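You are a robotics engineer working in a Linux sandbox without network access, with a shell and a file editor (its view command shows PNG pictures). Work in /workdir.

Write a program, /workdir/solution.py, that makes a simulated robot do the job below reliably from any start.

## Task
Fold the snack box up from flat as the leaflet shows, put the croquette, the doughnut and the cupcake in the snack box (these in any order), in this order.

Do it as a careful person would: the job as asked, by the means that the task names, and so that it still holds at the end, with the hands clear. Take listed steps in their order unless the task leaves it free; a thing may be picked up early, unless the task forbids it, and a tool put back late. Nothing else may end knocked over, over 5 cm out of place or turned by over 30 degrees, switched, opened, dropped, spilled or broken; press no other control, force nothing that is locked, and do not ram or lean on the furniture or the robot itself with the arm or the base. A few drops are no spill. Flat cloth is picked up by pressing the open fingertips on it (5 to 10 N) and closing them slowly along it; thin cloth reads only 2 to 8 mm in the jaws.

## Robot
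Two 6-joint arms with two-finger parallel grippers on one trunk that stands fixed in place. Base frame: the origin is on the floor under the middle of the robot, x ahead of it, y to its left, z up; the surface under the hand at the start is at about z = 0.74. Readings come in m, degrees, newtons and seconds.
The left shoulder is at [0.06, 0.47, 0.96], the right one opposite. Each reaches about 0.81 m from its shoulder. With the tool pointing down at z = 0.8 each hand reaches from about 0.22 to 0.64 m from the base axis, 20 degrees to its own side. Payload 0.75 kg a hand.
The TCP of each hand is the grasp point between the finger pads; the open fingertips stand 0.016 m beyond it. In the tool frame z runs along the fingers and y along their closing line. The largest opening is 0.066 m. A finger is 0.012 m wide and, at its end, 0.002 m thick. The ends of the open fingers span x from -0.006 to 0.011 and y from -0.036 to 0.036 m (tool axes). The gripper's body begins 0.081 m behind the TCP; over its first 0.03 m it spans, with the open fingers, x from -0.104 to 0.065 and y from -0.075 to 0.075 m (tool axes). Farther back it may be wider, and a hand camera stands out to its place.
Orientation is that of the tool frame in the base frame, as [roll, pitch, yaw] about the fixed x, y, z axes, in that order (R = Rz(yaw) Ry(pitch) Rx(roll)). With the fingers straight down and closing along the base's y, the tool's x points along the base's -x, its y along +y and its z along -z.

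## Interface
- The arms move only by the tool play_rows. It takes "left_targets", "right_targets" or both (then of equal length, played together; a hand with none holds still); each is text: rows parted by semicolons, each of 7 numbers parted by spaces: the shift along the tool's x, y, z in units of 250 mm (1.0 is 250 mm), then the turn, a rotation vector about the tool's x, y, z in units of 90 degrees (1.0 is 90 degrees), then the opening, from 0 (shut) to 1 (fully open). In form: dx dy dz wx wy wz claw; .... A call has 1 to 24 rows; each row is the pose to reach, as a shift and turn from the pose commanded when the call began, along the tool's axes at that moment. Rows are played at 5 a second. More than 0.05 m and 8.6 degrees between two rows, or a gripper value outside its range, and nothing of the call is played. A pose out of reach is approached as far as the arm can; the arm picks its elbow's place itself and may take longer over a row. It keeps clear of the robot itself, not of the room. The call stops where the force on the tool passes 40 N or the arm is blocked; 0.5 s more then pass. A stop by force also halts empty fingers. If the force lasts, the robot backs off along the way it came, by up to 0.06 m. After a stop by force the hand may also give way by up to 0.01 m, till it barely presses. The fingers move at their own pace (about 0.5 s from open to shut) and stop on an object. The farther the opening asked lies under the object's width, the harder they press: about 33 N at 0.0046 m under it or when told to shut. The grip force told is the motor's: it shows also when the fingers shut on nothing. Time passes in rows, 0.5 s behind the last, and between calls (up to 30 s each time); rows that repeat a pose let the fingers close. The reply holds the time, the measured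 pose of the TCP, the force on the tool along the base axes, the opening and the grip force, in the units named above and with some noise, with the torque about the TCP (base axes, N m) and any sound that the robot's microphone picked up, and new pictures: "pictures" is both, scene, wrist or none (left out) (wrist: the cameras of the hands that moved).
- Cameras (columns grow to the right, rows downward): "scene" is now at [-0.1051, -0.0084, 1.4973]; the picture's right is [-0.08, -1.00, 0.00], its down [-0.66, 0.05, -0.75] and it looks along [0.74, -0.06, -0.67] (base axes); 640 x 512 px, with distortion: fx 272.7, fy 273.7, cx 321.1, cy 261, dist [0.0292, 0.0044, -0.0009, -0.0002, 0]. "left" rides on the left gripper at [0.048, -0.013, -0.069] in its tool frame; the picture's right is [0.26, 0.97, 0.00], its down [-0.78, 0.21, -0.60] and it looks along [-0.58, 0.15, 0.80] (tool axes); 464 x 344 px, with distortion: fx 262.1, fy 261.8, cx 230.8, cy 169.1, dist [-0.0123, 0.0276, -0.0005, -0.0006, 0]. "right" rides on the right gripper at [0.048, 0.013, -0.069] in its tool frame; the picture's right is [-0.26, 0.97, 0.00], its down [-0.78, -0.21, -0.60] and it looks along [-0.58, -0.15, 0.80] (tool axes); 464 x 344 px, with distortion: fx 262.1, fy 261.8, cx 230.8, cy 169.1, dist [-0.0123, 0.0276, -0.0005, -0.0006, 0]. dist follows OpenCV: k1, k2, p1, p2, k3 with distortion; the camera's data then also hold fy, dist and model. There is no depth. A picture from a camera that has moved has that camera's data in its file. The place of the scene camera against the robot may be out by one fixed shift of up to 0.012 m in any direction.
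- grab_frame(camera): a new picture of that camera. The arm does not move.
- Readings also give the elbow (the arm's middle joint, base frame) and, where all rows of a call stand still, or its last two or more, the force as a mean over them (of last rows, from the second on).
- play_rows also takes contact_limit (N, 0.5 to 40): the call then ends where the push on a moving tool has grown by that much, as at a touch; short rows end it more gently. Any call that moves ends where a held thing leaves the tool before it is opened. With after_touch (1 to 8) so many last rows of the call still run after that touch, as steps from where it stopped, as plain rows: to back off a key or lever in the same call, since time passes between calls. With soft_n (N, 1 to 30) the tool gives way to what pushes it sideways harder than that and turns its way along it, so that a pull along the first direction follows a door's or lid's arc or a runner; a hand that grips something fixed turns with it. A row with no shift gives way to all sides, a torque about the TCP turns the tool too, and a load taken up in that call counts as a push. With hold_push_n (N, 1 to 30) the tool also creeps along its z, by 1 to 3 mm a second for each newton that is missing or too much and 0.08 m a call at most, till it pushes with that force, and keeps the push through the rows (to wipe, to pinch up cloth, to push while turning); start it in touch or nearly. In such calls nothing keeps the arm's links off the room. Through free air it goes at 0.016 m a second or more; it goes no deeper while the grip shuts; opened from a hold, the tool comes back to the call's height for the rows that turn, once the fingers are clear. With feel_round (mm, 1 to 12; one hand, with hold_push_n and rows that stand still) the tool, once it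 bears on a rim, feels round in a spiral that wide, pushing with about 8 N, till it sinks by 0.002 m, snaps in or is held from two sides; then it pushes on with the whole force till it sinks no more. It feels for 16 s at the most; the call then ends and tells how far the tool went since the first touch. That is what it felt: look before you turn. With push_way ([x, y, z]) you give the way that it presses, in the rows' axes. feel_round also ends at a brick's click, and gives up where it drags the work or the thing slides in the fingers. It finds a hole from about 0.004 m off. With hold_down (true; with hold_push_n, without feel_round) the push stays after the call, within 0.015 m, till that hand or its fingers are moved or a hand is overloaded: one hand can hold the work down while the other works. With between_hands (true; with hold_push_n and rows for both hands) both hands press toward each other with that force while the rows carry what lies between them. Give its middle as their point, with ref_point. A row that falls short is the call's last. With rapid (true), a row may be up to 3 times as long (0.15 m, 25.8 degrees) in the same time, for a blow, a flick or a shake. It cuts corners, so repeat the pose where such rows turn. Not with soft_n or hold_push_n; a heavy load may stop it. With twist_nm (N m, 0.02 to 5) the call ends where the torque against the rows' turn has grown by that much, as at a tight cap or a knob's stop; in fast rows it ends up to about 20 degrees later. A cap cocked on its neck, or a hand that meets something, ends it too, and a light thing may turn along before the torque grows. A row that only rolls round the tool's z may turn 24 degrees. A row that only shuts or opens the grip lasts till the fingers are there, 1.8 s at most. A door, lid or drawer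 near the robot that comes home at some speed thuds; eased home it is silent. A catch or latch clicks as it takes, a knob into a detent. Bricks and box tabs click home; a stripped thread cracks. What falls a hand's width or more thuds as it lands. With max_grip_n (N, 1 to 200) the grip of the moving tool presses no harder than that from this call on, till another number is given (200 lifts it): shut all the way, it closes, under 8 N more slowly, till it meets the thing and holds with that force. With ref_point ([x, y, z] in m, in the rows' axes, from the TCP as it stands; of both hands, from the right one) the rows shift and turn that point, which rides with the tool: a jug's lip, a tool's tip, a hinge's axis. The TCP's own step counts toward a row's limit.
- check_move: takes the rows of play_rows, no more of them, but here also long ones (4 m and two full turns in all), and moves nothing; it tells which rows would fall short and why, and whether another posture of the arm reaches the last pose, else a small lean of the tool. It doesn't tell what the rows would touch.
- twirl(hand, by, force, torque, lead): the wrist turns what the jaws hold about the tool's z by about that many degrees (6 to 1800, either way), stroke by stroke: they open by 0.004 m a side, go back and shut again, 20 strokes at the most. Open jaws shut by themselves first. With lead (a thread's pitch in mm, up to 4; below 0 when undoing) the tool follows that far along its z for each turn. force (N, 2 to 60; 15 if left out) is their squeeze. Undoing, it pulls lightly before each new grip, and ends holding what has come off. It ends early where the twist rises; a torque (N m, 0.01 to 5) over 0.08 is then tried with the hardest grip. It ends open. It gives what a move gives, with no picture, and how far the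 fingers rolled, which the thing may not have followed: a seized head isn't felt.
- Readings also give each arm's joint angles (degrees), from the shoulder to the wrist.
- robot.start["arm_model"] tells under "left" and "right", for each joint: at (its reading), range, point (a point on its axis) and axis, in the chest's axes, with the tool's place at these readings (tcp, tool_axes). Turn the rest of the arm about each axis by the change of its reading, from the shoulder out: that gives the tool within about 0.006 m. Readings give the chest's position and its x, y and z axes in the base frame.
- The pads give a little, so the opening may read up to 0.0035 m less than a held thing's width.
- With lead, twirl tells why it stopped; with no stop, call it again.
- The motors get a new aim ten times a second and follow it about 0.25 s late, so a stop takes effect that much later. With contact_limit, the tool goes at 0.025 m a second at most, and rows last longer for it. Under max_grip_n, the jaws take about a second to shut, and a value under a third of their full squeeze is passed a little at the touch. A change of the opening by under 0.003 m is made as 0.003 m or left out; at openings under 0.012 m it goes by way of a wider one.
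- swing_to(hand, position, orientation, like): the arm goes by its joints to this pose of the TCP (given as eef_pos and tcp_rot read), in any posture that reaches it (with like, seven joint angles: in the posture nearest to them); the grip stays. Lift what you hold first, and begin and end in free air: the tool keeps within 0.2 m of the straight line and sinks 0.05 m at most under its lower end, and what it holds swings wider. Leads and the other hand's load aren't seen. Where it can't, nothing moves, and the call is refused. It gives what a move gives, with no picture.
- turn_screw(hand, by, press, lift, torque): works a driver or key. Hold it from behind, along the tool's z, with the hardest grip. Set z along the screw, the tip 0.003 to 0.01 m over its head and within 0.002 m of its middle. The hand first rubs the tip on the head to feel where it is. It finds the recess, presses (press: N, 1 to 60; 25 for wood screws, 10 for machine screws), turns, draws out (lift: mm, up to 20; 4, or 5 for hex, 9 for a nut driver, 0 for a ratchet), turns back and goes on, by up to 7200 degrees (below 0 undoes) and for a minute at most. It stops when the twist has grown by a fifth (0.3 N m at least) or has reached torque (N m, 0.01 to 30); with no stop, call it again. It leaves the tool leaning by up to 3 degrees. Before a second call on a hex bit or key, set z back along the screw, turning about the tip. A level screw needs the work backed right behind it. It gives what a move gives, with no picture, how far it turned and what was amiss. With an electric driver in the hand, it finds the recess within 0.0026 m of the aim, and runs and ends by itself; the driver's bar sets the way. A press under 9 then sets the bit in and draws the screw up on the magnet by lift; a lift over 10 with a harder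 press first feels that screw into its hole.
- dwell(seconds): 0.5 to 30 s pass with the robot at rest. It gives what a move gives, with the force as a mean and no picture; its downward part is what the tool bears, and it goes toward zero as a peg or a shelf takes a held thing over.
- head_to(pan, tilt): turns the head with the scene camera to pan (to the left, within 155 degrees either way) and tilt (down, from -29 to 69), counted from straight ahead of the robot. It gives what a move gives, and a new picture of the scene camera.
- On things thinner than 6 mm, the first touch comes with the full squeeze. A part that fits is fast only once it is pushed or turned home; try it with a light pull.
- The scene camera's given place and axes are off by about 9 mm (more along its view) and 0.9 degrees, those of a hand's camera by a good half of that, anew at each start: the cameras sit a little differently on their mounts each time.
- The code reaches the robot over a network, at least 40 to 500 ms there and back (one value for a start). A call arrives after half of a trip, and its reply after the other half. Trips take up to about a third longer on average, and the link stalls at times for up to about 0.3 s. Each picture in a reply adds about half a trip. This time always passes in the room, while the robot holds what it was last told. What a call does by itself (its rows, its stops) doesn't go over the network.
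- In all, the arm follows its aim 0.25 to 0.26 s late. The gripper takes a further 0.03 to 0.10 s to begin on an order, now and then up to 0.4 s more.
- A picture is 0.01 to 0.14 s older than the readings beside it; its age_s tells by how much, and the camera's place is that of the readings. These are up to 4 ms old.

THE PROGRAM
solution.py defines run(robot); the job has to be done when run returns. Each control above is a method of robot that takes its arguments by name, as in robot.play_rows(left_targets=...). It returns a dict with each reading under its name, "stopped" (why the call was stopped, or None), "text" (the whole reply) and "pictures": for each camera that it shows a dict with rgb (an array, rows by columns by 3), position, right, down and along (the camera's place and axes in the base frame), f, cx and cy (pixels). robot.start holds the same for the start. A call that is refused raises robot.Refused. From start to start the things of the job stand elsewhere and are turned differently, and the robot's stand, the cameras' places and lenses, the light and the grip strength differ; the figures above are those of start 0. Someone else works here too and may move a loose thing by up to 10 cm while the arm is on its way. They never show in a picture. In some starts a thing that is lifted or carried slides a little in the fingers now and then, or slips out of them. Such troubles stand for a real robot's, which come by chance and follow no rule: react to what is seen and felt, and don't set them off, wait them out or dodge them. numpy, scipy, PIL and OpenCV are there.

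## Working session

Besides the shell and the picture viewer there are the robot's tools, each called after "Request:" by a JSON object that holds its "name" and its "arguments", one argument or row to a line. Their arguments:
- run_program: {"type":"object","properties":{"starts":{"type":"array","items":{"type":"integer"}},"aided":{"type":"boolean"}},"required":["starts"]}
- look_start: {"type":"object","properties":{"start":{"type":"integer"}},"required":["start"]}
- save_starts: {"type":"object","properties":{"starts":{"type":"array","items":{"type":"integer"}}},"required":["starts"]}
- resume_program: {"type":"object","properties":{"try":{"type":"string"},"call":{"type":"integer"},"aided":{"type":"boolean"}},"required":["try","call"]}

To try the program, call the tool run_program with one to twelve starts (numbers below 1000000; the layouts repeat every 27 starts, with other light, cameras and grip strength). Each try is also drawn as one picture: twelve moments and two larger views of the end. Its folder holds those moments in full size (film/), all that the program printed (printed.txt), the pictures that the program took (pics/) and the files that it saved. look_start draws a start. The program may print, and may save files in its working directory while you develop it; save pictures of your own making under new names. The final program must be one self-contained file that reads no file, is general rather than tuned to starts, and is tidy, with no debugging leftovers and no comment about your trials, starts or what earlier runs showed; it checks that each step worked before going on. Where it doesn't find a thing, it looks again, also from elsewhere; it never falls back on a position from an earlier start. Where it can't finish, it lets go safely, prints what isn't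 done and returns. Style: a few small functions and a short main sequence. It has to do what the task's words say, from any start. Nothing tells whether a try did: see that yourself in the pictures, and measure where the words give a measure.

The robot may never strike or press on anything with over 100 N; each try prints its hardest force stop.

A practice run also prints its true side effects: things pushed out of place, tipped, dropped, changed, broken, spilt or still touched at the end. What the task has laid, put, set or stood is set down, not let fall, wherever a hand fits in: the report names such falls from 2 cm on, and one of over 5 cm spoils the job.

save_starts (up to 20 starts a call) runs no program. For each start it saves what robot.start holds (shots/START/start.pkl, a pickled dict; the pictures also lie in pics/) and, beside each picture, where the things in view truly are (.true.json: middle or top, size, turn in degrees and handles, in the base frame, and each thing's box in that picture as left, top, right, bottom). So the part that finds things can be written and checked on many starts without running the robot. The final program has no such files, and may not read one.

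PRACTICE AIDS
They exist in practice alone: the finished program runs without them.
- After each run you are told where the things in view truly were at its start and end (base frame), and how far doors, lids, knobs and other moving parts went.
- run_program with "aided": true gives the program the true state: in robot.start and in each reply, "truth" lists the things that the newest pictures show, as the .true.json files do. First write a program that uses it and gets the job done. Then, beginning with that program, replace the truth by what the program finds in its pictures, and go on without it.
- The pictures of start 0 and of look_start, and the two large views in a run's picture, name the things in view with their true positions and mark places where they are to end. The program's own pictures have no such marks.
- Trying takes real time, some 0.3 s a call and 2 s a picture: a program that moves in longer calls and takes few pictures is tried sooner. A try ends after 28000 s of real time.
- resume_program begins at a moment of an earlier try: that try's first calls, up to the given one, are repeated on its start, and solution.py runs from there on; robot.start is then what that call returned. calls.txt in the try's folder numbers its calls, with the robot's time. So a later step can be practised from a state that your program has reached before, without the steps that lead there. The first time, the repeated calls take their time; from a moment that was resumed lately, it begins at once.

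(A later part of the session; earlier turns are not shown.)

```bash
cd /workdir && ls && wc -l parts/*.py harness.py solution.py && cat solution.py && cat harness.py && cat build.py o.sh
```

```text
__pycache__
build.py
dev.py
fake.py
fake2.py
final.py
fitk.py
harness.py
last.sh
lay.py
o.sh
parts
pics
prim.py
reach.py
runs
shots
show.py
solution.py
st.py
start0
tools_v.py
v
vis.py
  140 parts/a_vis.py
   85 parts/b_hand.py
   34 parts/c_look.py
  109 parts/d_fold.py
   72 harness.py
   19 solution.py
  459 total
import sys; sys.path.insert(0,'/workdir')
import harness as H, final as S, numpy as np
from final import *
def init(W):
    r=W['robot']; W['L'],W['R']=Hand(r,'left'),Hand(r,'right')
    W['box']=box=find_blank(r); r.box=box; W['x']=max(box.place[0]-.02,.40); W['R'].move(([.33,-.3,1.],down(X),1))
    look(W['L'],box,down(-box.left),box.left*.03,distance=.3); drag(W['L'],box,[max(box.place[0],.38),.29+.06*min(box.far[1],0)])
def near(W): raise_wall(W['L'],W['box'],-1)
def near2(W): carry(W['L'],W['box'],[W['x'],.31]); overfold(W['L'],W['box'],-1,145)
def far(W): raise_wall(W['L'],W['box'],1); overfold(W['L'],W['box'],1,127)
def hold1(W): hold(W['L'],W['box']); carry(W['L'],W['box'],[.39,.165]); steady(W['L'],W['box'],88)
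def ears1(W):
    look_at_end(W['R'],W['box'],W['L'],[])
    for s in (-1,1): fold_ear(W['R'],W['box'],s)
def raise1(W): look_at_end(W['R'],W['box'],W['L'],[('ear',s,-1) for s in SIDES]); steady(W['L'],W['box']); raise_end(W['R'],W['box'],W['L'])
def slide(W): carry(W['L'],W['box'],[.39,.10]); steady(W['L'],W['box']); look_at_end(W['R'],W['box'],W['L'],[('outer',-1)])
def roll1(W): roll_end(W['R'],W['box']); look_at_end(W['R'],W['box'],W['L'],[(n,-1) for n in ('outer','strip','inner')])
STEPS=[(f.__name__,f) for f in (init,near,near2,far,hold1,ears1,raise1,slide,roll1)]
def run(robot): H.start(robot,STEPS,use_truth=('ear','outer','strip','inner'))
import sys,os,glob,pickle,inspect,re,time,traceback
sys.path.insert(0,'/workdir')
import numpy as np, final as S
np.set_printoptions(precision=1,suppress=True,linewidth=200)
def truth_creases(truth,far):
    T={t['name']:t for t in truth}; b=T.get('snack box')
    if not b: return None,{}
    ax=S.turn(S.UP,b['yaw'])@S.Y; g=1 if ax@far>0 else -1; a={}
    for n,t in T.items():
        if 'now' not in t: continue
        w=n.split()[2:]; s=g if 'back' in w else -g; k=g if 'left' in w else -g
        a[('ear',s,k) if 'ear' in w else ('outer',k) if 'outer' in w else ('inner',k) if 'inner' in w else ('strip',k) if 'top' in w else ('wall',s)]=t['now']
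    return b,a
def short(key): return {'wall':'','ear':'e','outer':'o','strip':'s','inner':'i'}[key[0]]+(('F' if key[1]>0 else 'N') if key[0] in('wall','ear') else '')+('' if key[0]=='wall' else 'l' if key[-1]>0 else 'r')
def cre(a,least=1.5): return ' '.join(f'{short(k)}{a[k]:.0f}' for k in S.FLAT if k in a and abs(a[k])>least)
class Proxy:
    def __init__(s,robot):
        s.r=robot; s.start=robot.start; s.Refused=robot.Refused; s.n=0; s.log=open('log.txt','w'); s.out=open('out.txt','w'); s.last=robot.start; s.truth=robot.start.get('truth',[]); s.box=None; s.fn=''; s.nl=0
    def p(s,*a): print(*a,file=s.out,flush=True); print('>>',*a,file=s.log,flush=True)
    def state(s):
        b,a=truth_creases(s.truth,s.box.far if s.box else S.X)
        return '' if not b else f"[{b['centre'][0]*1e3:.0f} {b['centre'][1]*1e3:.0f} y{b['yaw']%180-90:.0f}"+(f" t{b['tilt']}" if b['tilt'] else '')+f"] {cre(a)}"
    def __getattr__(s,name):
        def f(**k):
            r=getattr(s.r,name)(**k); s.n+=1; s.last={**s.last,**r}; s.truth=r.get('truth',s.truth)
            st=[f'{x.function}:{x.lineno}' if i==0 else x.function for i,x in enumerate(x for x in inspect.stack(0) if x.filename.endswith('final.py') and x.function not in('move','shift','wait'))]
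            line=f"#{s.n} {s.last['time']:.0f}s {'<'.join(st[:2])}"
            for h in ('left','right'):
                if h+'_targets' in k or name=='dwell' or k.get('hand')==h:
                    p=np.array(r[h+'_eef_pos'])-[0,0,.74]; line+=f" {h[0]}{(p*1e3).round().astype(int)} F{np.array(r[h+'_force']).round().astype(int)} o{r[h+'_opening']*1e3:.0f} g{r[h+'_grip_force']:.0f}"
            why=r['stopped'] or ''; why='touch' if 'as much as was asked' in why else why[:70]
            extra=[l[:110] for l in r['text'].split('\n') if not l.startswith(('time','left_','right_','chest','head','left joints','right joints','stopped in','stops so far','truth')) and l.strip() and name=='play_rows']
            line=re.sub(' +',' ',f"{line} {s.state()} {why} {' '.join(extra)}")
            print(line,file=s.log,flush=True)
            if extra or (why and why!='touch'): print(' !',line,file=s.out,flush=True)
            return r
        return f
def start(robot,steps,use_truth=(),begin=None,until=None):
    """steps: list of (name, function(W)); W is a dict of the program's state"""
    P=Proxy(robot); W={}; names=[n for n,_ in steps]; first=0
    if robot.start['time']>0:
        for f in sorted(glob.glob('/workdir/runs/*/ck_*.pkl'))[::-1]:
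            c=pickle.load(open(f,'rb'))
            if abs(c['time']-robot.start['time'])<.05 and np.allclose(c['pos'],robot.start['left_eef_pos'],atol=.002): break
        else: raise SystemExit('no checkpoint')
        W=c['W']; P.n=c['n']; first=names.index(begin) if begin else names.index(c['after'])+1; P.box=W.get('box')
        for v in W.values():
            if isinstance(v,S.Hand): v.robot=P
    W['robot']=P; fit=S.fit_box
    def spy(view,box,free,*a,**k):
        b,true=truth_creases(P.truth,box.far); 
        if view.opening is None:
            r=fit(view,box,free,*a,**k); P.p(f"      scene y{r[0][2]-(b['yaw']%180-90) if b else 99:.1f} q{r[2]:.2f}") if r[2]<.6 or (b and abs(r[0][2]-(b['yaw']%180-90))>1.5) else 0
            pickle.dump(dict(pic=view.pic,p=view.p,R=view.R,mount=view.mount,opening=None,blobs=view.blobs,place=box.place.copy(),creases=dict(box.creases),free=free,true=true,b=b,args=(a,k)),open(f'scene{P.n:03d}.pkl','wb')); return r
        before=(box.place.copy(),dict(box.creases))
        pickle.dump(dict(pic=view.pic,p=view.p,R=view.R,mount=view.mount,opening=view.opening,blobs=view.blobs,place=before[0],creases=before[1],free=free,true=true,b=b,args=(a,k)),open(f'look{P.n:03d}.pkl','wb')) if P.nl!=P.n else 0; P.nl=P.n
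        box.creases.update({k:v for k,v in true.items() if k[0] in use_truth})
        t=time.process_time(); r=fit(view,box,[f for f in free if f[0] not in use_truth],*a,**k); x=r[0]
        d='' if not b else f"d{(x[:2]-b['centre'][:2])*1e3} y{x[2]-(b['yaw']%180-90):.1f}"
        P.p(re.sub(' +',' ',f" look#{P.n} {d} dz{x[3]*1e3:.1f} w{x[4:7]} q{r[-1]:.2f} "+' '.join(f"{short(f)}{r[1][f]:.0f}/{true.get(f,np.nan):.0f}" for f in free if f[0] not in use_truth)))
        return r
    S.fit_box=spy; S.say=P.p
    for name,f in steps[first:]:
        try: f(W)
        except S.Failed as e: P.p('FAILED',name,e,P.state()); break
        except Exception: P.p('CRASH',name,traceback.format_exc()[-600:]); break
        P.box=W.get('box'); P.p(f"== {name} #{P.n} {P.last['time']:.0f}s {P.state()}")
        hands=[v for v in W.values() if isinstance(v,S.Hand)]; replies=[h.reply for h in hands]
        for h in hands: h.robot=None; h.reply={k:v for k,v in h.reply.items() if k!='pictures'}
        pickle.dump(dict(W={k:v for k,v in W.items() if k!='robot'},n=P.n,time=P.last['time'],pos=P.last['left_eef_pos'],after=name),open(f'ck_{P.n:03d}.pkl','wb'))
        for h,r in zip(hands,replies): h.robot=P; h.reply=r
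        if name==until: break
import glob
open('/workdir/final.py','w').write('import re\n'+''.join(open(f).read() for f in sorted(glob.glob('/workdir/parts/*.py'))))
n=$(ls /workdir/runs | tail -1 | cut -c1-3); for d in /workdir/runs/${1:-$n}_*; do echo $d; cat $d/out.txt | cut -c1-260; done
```

```bash
cd /workdir && cat parts/a_vis.py parts/b_hand.py
```

```text
import numpy as np, cv2
from scipy.spatial.transform import Rotation as Rot
X,Y,UP=np.eye(3)
TABLE=.74; W,L,HALF=.0664,.0982,.0015
def unit(v): v=np.asarray(v,float); return v/np.linalg.norm(v,axis=-1,keepdims=True)
def turn(axis,deg): return Rot.from_rotvec(unit(axis)*np.radians(deg)).as_matrix()
def cs(d): return np.cos(np.radians(d)),np.sin(np.radians(d))
def mirror(*half): return np.array([*half,*[(r,-t) for r,t in half[::-1]]])/1e3
BASE,WALL,OUTER,STRIP,INNER=mirror((-98.2,66.4),(98.2,66.4)),mirror((0,94.5),(48.7,94.5)),mirror((0,68.3),(48,68.3)),mirror((0,65),(7,65)),mirror((0,64.3),(45.7,61.7))
EAR=np.array([(3,0),(3,57.3),(5.8,60.4),(30.2,60.4),(43.8,37.1),(46.8,0)])/1e3
SIDES=(1,-1)
FLAT={**{(n,s):0. for n in ('wall','outer','strip','inner') for s in SIDES},**{('ear',s,k):0. for s in SIDES for k in SIDES}}
def panels(a):
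    """name -> (origin, axis away from the crease, second axis, outline), in the box's frame"""
    out={('base',):(UP*HALF,Y,X,BASE)}
    for s in SIDES:
        c,n=cs(a['wall',s]); o=X*s*W+UP*HALF; d=X*s*c+UP*n; inward=-X*s*n+UP*c
        out['wall',s]=(o,d,Y,WALL)
        for k in SIDES:
            c,n=cs(a['ear',s,k]); out['ear',s,k]=(o+Y*k*.095,d,Y*k*c+inward*n,EAR)
        o,total=Y*s*L+UP*HALF,0
        for name,shape in (('outer',OUTER),('strip',STRIP),('inner',INNER)):
            total+=a[name,s]; c,n=cs(total); d=Y*s*c+UP*n
            out[name,s]=(o,d,X,shape); o=o+d*shape[1,0]
    return out
def outline_samples(step=.006):
    """name -> points along each panel's outline, with outward directions"""
    out={}
    for name,(_,_,_,shape) in panels(FLAT).items():
        rows=[]
        for p,q in zip(shape,np.roll(shape,-1,0)):
            n=int(np.linalg.norm(q-p)/step); t=unit(q-p); m=np.array([t[1],-t[0]]); m*=np.sign(m@(p-shape.mean(0)))
            rows+=[[*(p+(q-p)*(i+.5)/n),*m] for i in range(n)]
        out[name]=np.array(rows)
    return out
SAMPLES=outline_samples()
SLOTS=np.array([(k*r,s*t,k*m,s*n) for k in SIDES for s in SIDES for r,t,m,n in [(.089+.0022*e,t,-e,0) for e in SIDES for t in (.027,.035,.043)]+[(.089,.0348+.0137*e,0,-e) for e in SIDES*2]])
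SAMPLES['base',]=np.vstack([SLOTS,SAMPLES['base',]])
OWNER=[n for n,s in SAMPLES.items() for _ in s]
def edges(a):
    P,M,N=[],[],[]
    for name,(o,d,e,_) in panels(a).items():
        s=SAMPLES[name]; B=np.array([d,e]); P.append(o+s[:,:2]@B); M.append(s[:,2:]@B); N.append(np.tile(np.cross(d,e),(len(s),1)))
    return np.vstack(P),np.vstack(M),np.vstack(N)
def first_hit(a,eye,P):
    """how far along each ray from the eye (1 = at its point) the box is first met"""
    best=np.full(len(P),np.inf); D=P-eye
    for o,d,e,shape in panels(a).values():
        n=np.cross(d,e); t=((o-eye)@n)/(D@n+1e-12); q=(eye+D*t[:,None]-o)@np.array([d,e]).T
        side=np.roll(shape,-1,0)-shape; c=side[:,0]*(q[:,1:]-shape[:,1])-side[:,1]*(q[:,:1]-shape[:,0])
        best=np.where(((c>0).all(1)|(c<0).all(1))&(t>0),np.minimum(best,t),best)
    return best
def pixels(pic,Q):
    z=np.maximum(Q[...,2],1e-3); x,y=Q[...,0]/z,Q[...,1]/z; r=np.minimum(x*x+y*y,3); k1,k2,p1,p2,k3=pic['dist']; s=1+r*(k1+r*(k2+r*k3))
    return np.stack([pic['f']*(x*s+2*p1*x*y+p2*(r+2*x*x))+pic['cx'],pic['fy']*(y*s+p1*(r+2*y*y)+2*p2*x*y)+pic['cy']],-1)
def camera(pic):
    return np.array(pic['position'],float),Rot.from_matrix(np.column_stack([pic['right'],pic['down'],pic['along']])).as_matrix()
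def sample(img,uv,outside=0):
    flat=np.clip(uv,-99,9999).reshape(len(uv),-1,2).astype('f4')
    return cv2.remap(img,flat,None,cv2.INTER_LINEAR,borderValue=outside).reshape(uv.shape[:-1])
def logs(pic): return np.log(cv2.GaussianBlur(pic['rgb'].astype('f4'),(0,0),.8)+10)
def gauss_newton(residual,x,mean,sigma,scale,rounds=3):
    for _ in range(rounds):
        r=residual(x); J=np.array([(residual(x+np.eye(len(x))[i]*sigma[i]*1e-3)-r)*1e3 for i in range(len(x))]).T
        w=1/(1+(r/scale)**2)/max(scale,2)**2; H=J.T@(J*w[:,None])+np.eye(len(x))
        x=x-sigma*np.linalg.solve(H,J.T@(w*r)+(x-mean)/sigma)
    return x,sigma*np.sqrt(np.diag(np.linalg.inv(H)))
def peak(score,offsets):
    i=np.clip(score.argmax(1),1,score.shape[1]-2); k=np.arange(len(i)); a,b,c=score[k,i-1],score[k,i],score[k,i+1]
    return offsets[i]+np.clip((a-c)/(2*np.minimum(a-2*b+c,-1e-6)),-1,1),b
def normals(project,P,T):
    uv=project(P); return uv,unit(project(P+T*1e-4)-uv)[:,::-1]*[1,-1]
def slope(img,uv,n,gap=1.): return sample(img,uv-n*gap,np.nan)-sample(img,uv+n*gap,np.nan)
def search(img,uv,n,reach,signed):
    """the strongest step across each point: where it lies and how strong it is"""
    offsets=np.arange(-reach,reach+1.); step=np.nan_to_num(slope(img,uv[:,None]+offsets[:,None]*n[:,None],n[:,None],1.5))
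    at,strength=peak((step if signed else np.abs(step))*(1-.3*(offsets/reach)**2),offsets)
    return uv+at[:,None]*n,strength
FINGER_EDGES=np.array([[(9.1,33,16),(-1.1,33,16)],[(9.1,33.1,16),(15.3,47.4,-16)],[(-1.1,33,16),(-17.9,37.1,-34)]])/1e3
def calibrate(pic,p,R):
    """the camera's true place and axes in the tool frame, from the edges of the open fingers"""
    eye,C=camera(pic); eye,C=R.T@(eye-p),R.T@C; grey=logs(pic).mean(2)
    ends=np.vstack([FINGER_EDGES,FINGER_EDGES*[1,-1,1]]); f=np.linspace(.12,.88,12)[:,None,None]
    P=(ends[:,0]*(1-f)+ends[:,1]*f).reshape(-1,3); T=np.tile(ends[:,1]-ends[:,0],(12,1))*30
    axes=lambda x: C@Rot.from_rotvec(x[3:]).as_matrix()
    shown=lambda x,P: pixels(pic,(P-eye-x[:3])@axes(x))
    n=normals(lambda P: shown(np.zeros(6),P),P,T)[1]; grid=np.stack(np.meshgrid(*[np.arange(-.015,.0151,.001)]*3),-1).reshape(-1,3)
    steps=np.nan_to_num(slope(cv2.GaussianBlur(grey,(0,0),1.2),pixels(pic,(P-eye-grid[:,None])@C),n,1.5))
    x=np.r_[grid[np.minimum(np.abs(steps),.15).sum(1).argmax()],0,0,0]
    for reach in (6,4,3):
        uv,n=normals(lambda P: shown(x,P),P,T); found,strength=search(grey,uv,n,reach,False)
        x,_=gauss_newton(lambda x: ((shown(x,P)-found)*n).sum(1)*(strength>.06),x,0,np.array([.005]*3+[.006]*3),reach/4)
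    return eye+x[:3],axes(x)
def finger_mask(pic,mount,opening):
    mask=np.zeros(pic['rgb'].shape[:2],'u1'); g=opening*500
    for s in SIDES:
        P=np.array([(x,s*(g+y),z) for z,xs,ys in ((16,(-1,9),(0,2)),(-40,(-20,21),(0,27)),(-62,(-28,24),(0,38))) for x in xs for y in ys])/1e3
        cv2.fillConvexPoly(mask,cv2.convexHull(pixels(pic,(P-mount[0])@mount[1]).astype('i4')),1)
    return cv2.dilate(mask,np.ones((11,11))).astype('f4')
class View:
    """a hand camera's picture of the box. x: the box's x, y and yaw, the hand's true height and turn against its readings, then the free creases"""
    def __init__(s,pic,p,R,mount,opening,blobs=()):
        s.pic,s.p,s.R,s.mount,s.opening,s.blobs=pic,p,R,mount,opening,blobs
        log=logs(pic); s.kraft=log[...,0]-log[...,2]; s.grey=log.mean(2); s.fingers=0*s.grey if opening is None else finger_mask(pic,mount,opening)
    def eye(s,x):
        B=turn(UP,x[2]); R=Rot.from_rotvec(np.radians(x[4:7])).as_matrix()@s.R
        return B.T@(s.p+UP*x[3]+R@s.mount[0]-[x[0],x[1],TABLE]),B.T@R@s.mount[1]
    def project(s,x,P):
        eye,C=s.eye(x); return pixels(s.pic,(P-eye)@C)
    def visible(s,x,a):
        """edge points in sight: their offsets to the card's face, pixels, outward normals, and which of them border on the background"""
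        eye,C=s.eye(x); P,M,N=edges(a); out=unit(np.cross(P-eye,np.cross(M,N))); out*=np.sign((out*M).sum(1))[:,None]
        slot=np.arange(len(P))<len(SLOTS); face=np.sign(np.where(slot,N[:,2],(out*N).sum(1)))*HALF; P=P+N*face[:,None]; far=np.linalg.norm(P-eye,axis=1)
        uv=s.project(x,P); n=unit(s.project(x,P+np.cross(M,N)*1e-4)-uv)[:,::-1]*[1,-1]; n*=np.sign((n*(s.project(x,P+out*1e-4)-uv)).sum(1))[:,None]
        ok=((P-eye)@C[:,2]>.04)&(sample(s.fingers,uv,1)==0)&(first_hit(a,eye,P)>1-.007/far)
        for centre,radius in s.blobs:
            q=turn(UP,x[2]).T@(centre-[x[0],x[1],TABLE])-eye; t=np.clip((P-eye)@q/far**2,0,1)
            ok&=np.linalg.norm((P-eye)*t[:,None]-q,axis=1)>radius
        return face,uv,n,ok,ok&(slot|np.isinf(first_hit(a,eye,P+out*.004)))
    def coarse(s,x,a,shift,yaw):
        face,_,n,_,rim=s.visible(x,a); P=edges(a)[0][rim]; d=np.linspace(-shift,shift,2*int(shift/.016/np.linalg.norm(s.eye(x)[0]))+1); blurred=cv2.GaussianBlur(s.kraft,(0,0),3); best=(-1,x)
        D=np.stack(np.meshgrid(d,d,[0.]),-1).reshape(-1,3)
        for t in np.linspace(-yaw,yaw,2*int(yaw/2.5)+1):
            y=x+np.eye(len(x))[2]*t; uv=s.project(y,P+(D@turn(UP,y[2]))[:,None])
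            score=(np.clip(np.nan_to_num(slope(blurred,uv,n[rim],7)),0,.5)*(sample(s.fingers,uv,1)==0)).sum(1); i=score.argmax()
            if score[i]>best[0]: y[:2]+=D[i,:2]; best=(score[i],y)
        return best[1]
    def refine(s,x,a,free,sigma,reaches=(16,10,6,4,3)):
        creases=lambda x: {**a,**dict(zip(free,x[7:]))}; mean=x.copy()
        for reach in reaches:
            face,uv,n,_,rim=s.visible(x,creases(x)); found,strength=search(s.kraft,uv,n,reach,True); k=len(SLOTS); found[:k],strength[:k]=search(s.grey,uv[:k],n[:k],reach,True)
            use=rim&(strength>.14)&(sample(s.fingers,found,1)==0)
            def residual(x):
                P,_,N=edges(creases(x)); return ((s.project(x,(P+N*face[:,None])[use])-found[use])*n[use]).sum(1)
            x,spread=gauss_newton(residual,x,mean,sigma,reach/3,2)
        return x,spread,(np.abs(residual(x))<1.5).sum()/max(rim.sum(),1)
    def drawn(s,x,a):
        im=(255*(s.pic['rgb'][...,::-1]/255.)**.7).astype('u1').copy(); _,uv,n,ok,rim=s.visible(x,a); im[s.fingers>0]//=2
        for q,r in zip(uv[ok],rim[ok]): cv2.circle(im,tuple(q.round().astype(int)),1,(0,0,255) if r else (255,0,0),-1)
        return im
class Failed(Exception):
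    pass
def down(bulge,*leans):
    """tool axes: fingers down, the back of the gripper toward bulge; each (direction, degrees) swings the fingertips that way"""
    R=np.column_stack([-bulge,np.cross(UP,bulge),-UP])
    for way,deg in leans: R=turn(np.cross(-UP,way),deg)@R
    return R
def tip(R,claw=0,toward=None):
    """from the TCP to a fingertip: of open jaws, the one that lies toward the given way"""
    side=0 if toward is None else np.sign(R[:,1]@toward)
    return R@[.004,side*claw*JAWS/2,.016]
def tip_at(point,R,claw=0,toward=None): return point-tip(R,claw,toward),R,claw
def angle_between(A,B): return np.degrees(Rot.from_matrix(A.T@B).magnitude())
JAWS=.066
STAY=(None,None,None)
class Box:
    def __init__(s,x,y,yaw): s.place=np.array([x,y,yaw]); s.creases=dict(FLAT)
    @property
    def centre(s): return np.array([*s.place[:2],TABLE])
    @property
    def far(s): return turn(UP,s.place[2])@X
    @property
    def left(s): return turn(UP,s.place[2])@Y
class Hand:
    def __init__(s,robot,name):
        s.robot,s.name,s.side,s.reply=robot,name,1 if name=='left' else -1,robot.start
        s.rise,s.spin,s.twist=0.,0.,np.eye(3); s.aim=(*s.pose,1.)
        s.mount=calibrate(robot.start['pictures'][name],*s.read_pose)
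    def read(s,key): return np.array(s.reply[f'{s.name}_{key}'],float)
    @property
    def read_pose(s): return s.read('eef_pos'),Rot.from_euler('xyz',s.read('tcp_rot'),degrees=True).as_matrix()
    @property
    def pose(s): p,R=s.read_pose; return p+UP*s.rise,s.twist@R
    @property
    def gap(s): return float(s.read('opening'))
    def give(s,force):
        """how far the soft arm has to be commanded aside to push with this force"""
        out=(s.pose[0]-[.06,.47*s.side,0])*[1,1,0]; across=np.cross(UP,out)
        return np.array(force)*.001+across*(across@force)*(1/48-.001/(out@out))
    def correct(s,rise,twist):
        s.aim=(s.aim[0]+UP*(rise-s.rise),twist@s.twist.T@s.aim[1],s.aim[2]); s.rise,s.twist=rise,twist
    def ease(s):
        """counts the load as lag, so that the next move takes it off"""
        s.aim=(s.pose[0]-s.give(s.read('force')),*s.aim[1:])
    def take(s,box): s.load=(s.pose[0],s.aim[1],box.place.copy())
    def sync(s): s.aim=(*s.pose,s.aim[2])
    def move(s,*path,step=.03,swing=8,**options):
        """plays through waypoints (position, axes, claw), where None keeps a value; returns why it stopped"""
        rows=[]; p0,R0,c0=s.aim
        for point in path:
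            p,R,c=[old if new is None else new for old,new in zip((p0,R0,c0),point)]
            w=Rot.from_matrix(R0.T@R).as_rotvec(); n=1+int(max(np.linalg.norm(p-p0)/step,angle_between(R0,R)/swing))
            rows+=[(p0+(p-p0)*f,R0@Rot.from_rotvec(w*f).as_matrix(),c0+(c-c0)*f) for f in np.arange(1,n+1)/n]
            p0,R0,c0=p,R,c
        while rows:
            p0,R0,_=s.aim; batch=rows[:22]
            text=';'.join(' '.join(f'{v:.5f}' for v in (*(R0.T@s.twist@(p-p0)/.25),*(Rot.from_matrix(R0.T@R).as_rotvec()/(np.pi/2)),np.clip(c,0,1))) for p,R,c in batch)
            s.reply=s.robot.play_rows(**{s.name+'_targets':text},**options); s.aim=batch[-1]; why=s.reply['stopped']
            if why:
                s.sync(); row=re.search(r'in row (\d+)',why)
                if 'held thing' in why and row: return s.move(*rows[min(int(row[1]),len(rows)-1):],step=step*1.5,swing=swing,**options)
                return why
            rows=rows[22:]
    def shift(s,by,**options): return s.move((s.aim[0]+by,None,None),**options)
    def settle(s,p,R,claw,tolerance=.0015,**options):
        """goes to a pose in free air and takes out the arm's lag"""
        s.move((p,R,claw),**options)
        for _ in range(3):
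            if np.linalg.norm(s.pose[0]-p)<tolerance and angle_between(s.pose[1],R)<1.5: break
            s.sync(); s.move((p,R,claw),**options)
    def follow(s,path,most=.014,gain=.6):
        """keeps to a path against a load, leading it by no more than most"""
        lead=np.zeros(3)
        for p,R,claw in path:
            s.move((p+lead,R,claw),STAY,step=.006,swing=4)
            lead=lead+gain*(p-s.pose[0]); lead*=min(1,most/np.linalg.norm(lead))
    def pressing(s,force): return dict(hold_push_n=force,push_way=[float(v) for v in s.aim[1].T@s.twist@-UP])
    def wait(s,seconds): s.reply=s.robot.dwell(seconds=seconds)
    def view(s,target,R,distance,claw):
        eye,C=s.mount; p=target-R@(C@unit([0,-.12,1]))*distance-R@eye
        s.move((p,R,claw)); s.move(STAY,pictures='both'); p,R=s.read_pose
        return View(s.reply['pictures'][s.name],p,turn(UP,s.spin)@R,s.mount,s.gap)
    def blobs(s):
        """balls that cover the gripper, for what it hides"""
        p,R=s.pose; return [(p-R[:,2]*back,size) for back,size in ((0,.015+s.gap/2),(.03,.025+s.gap/2),(.06,.04+s.gap/2),(.13,.095),(.2,.06))]
```

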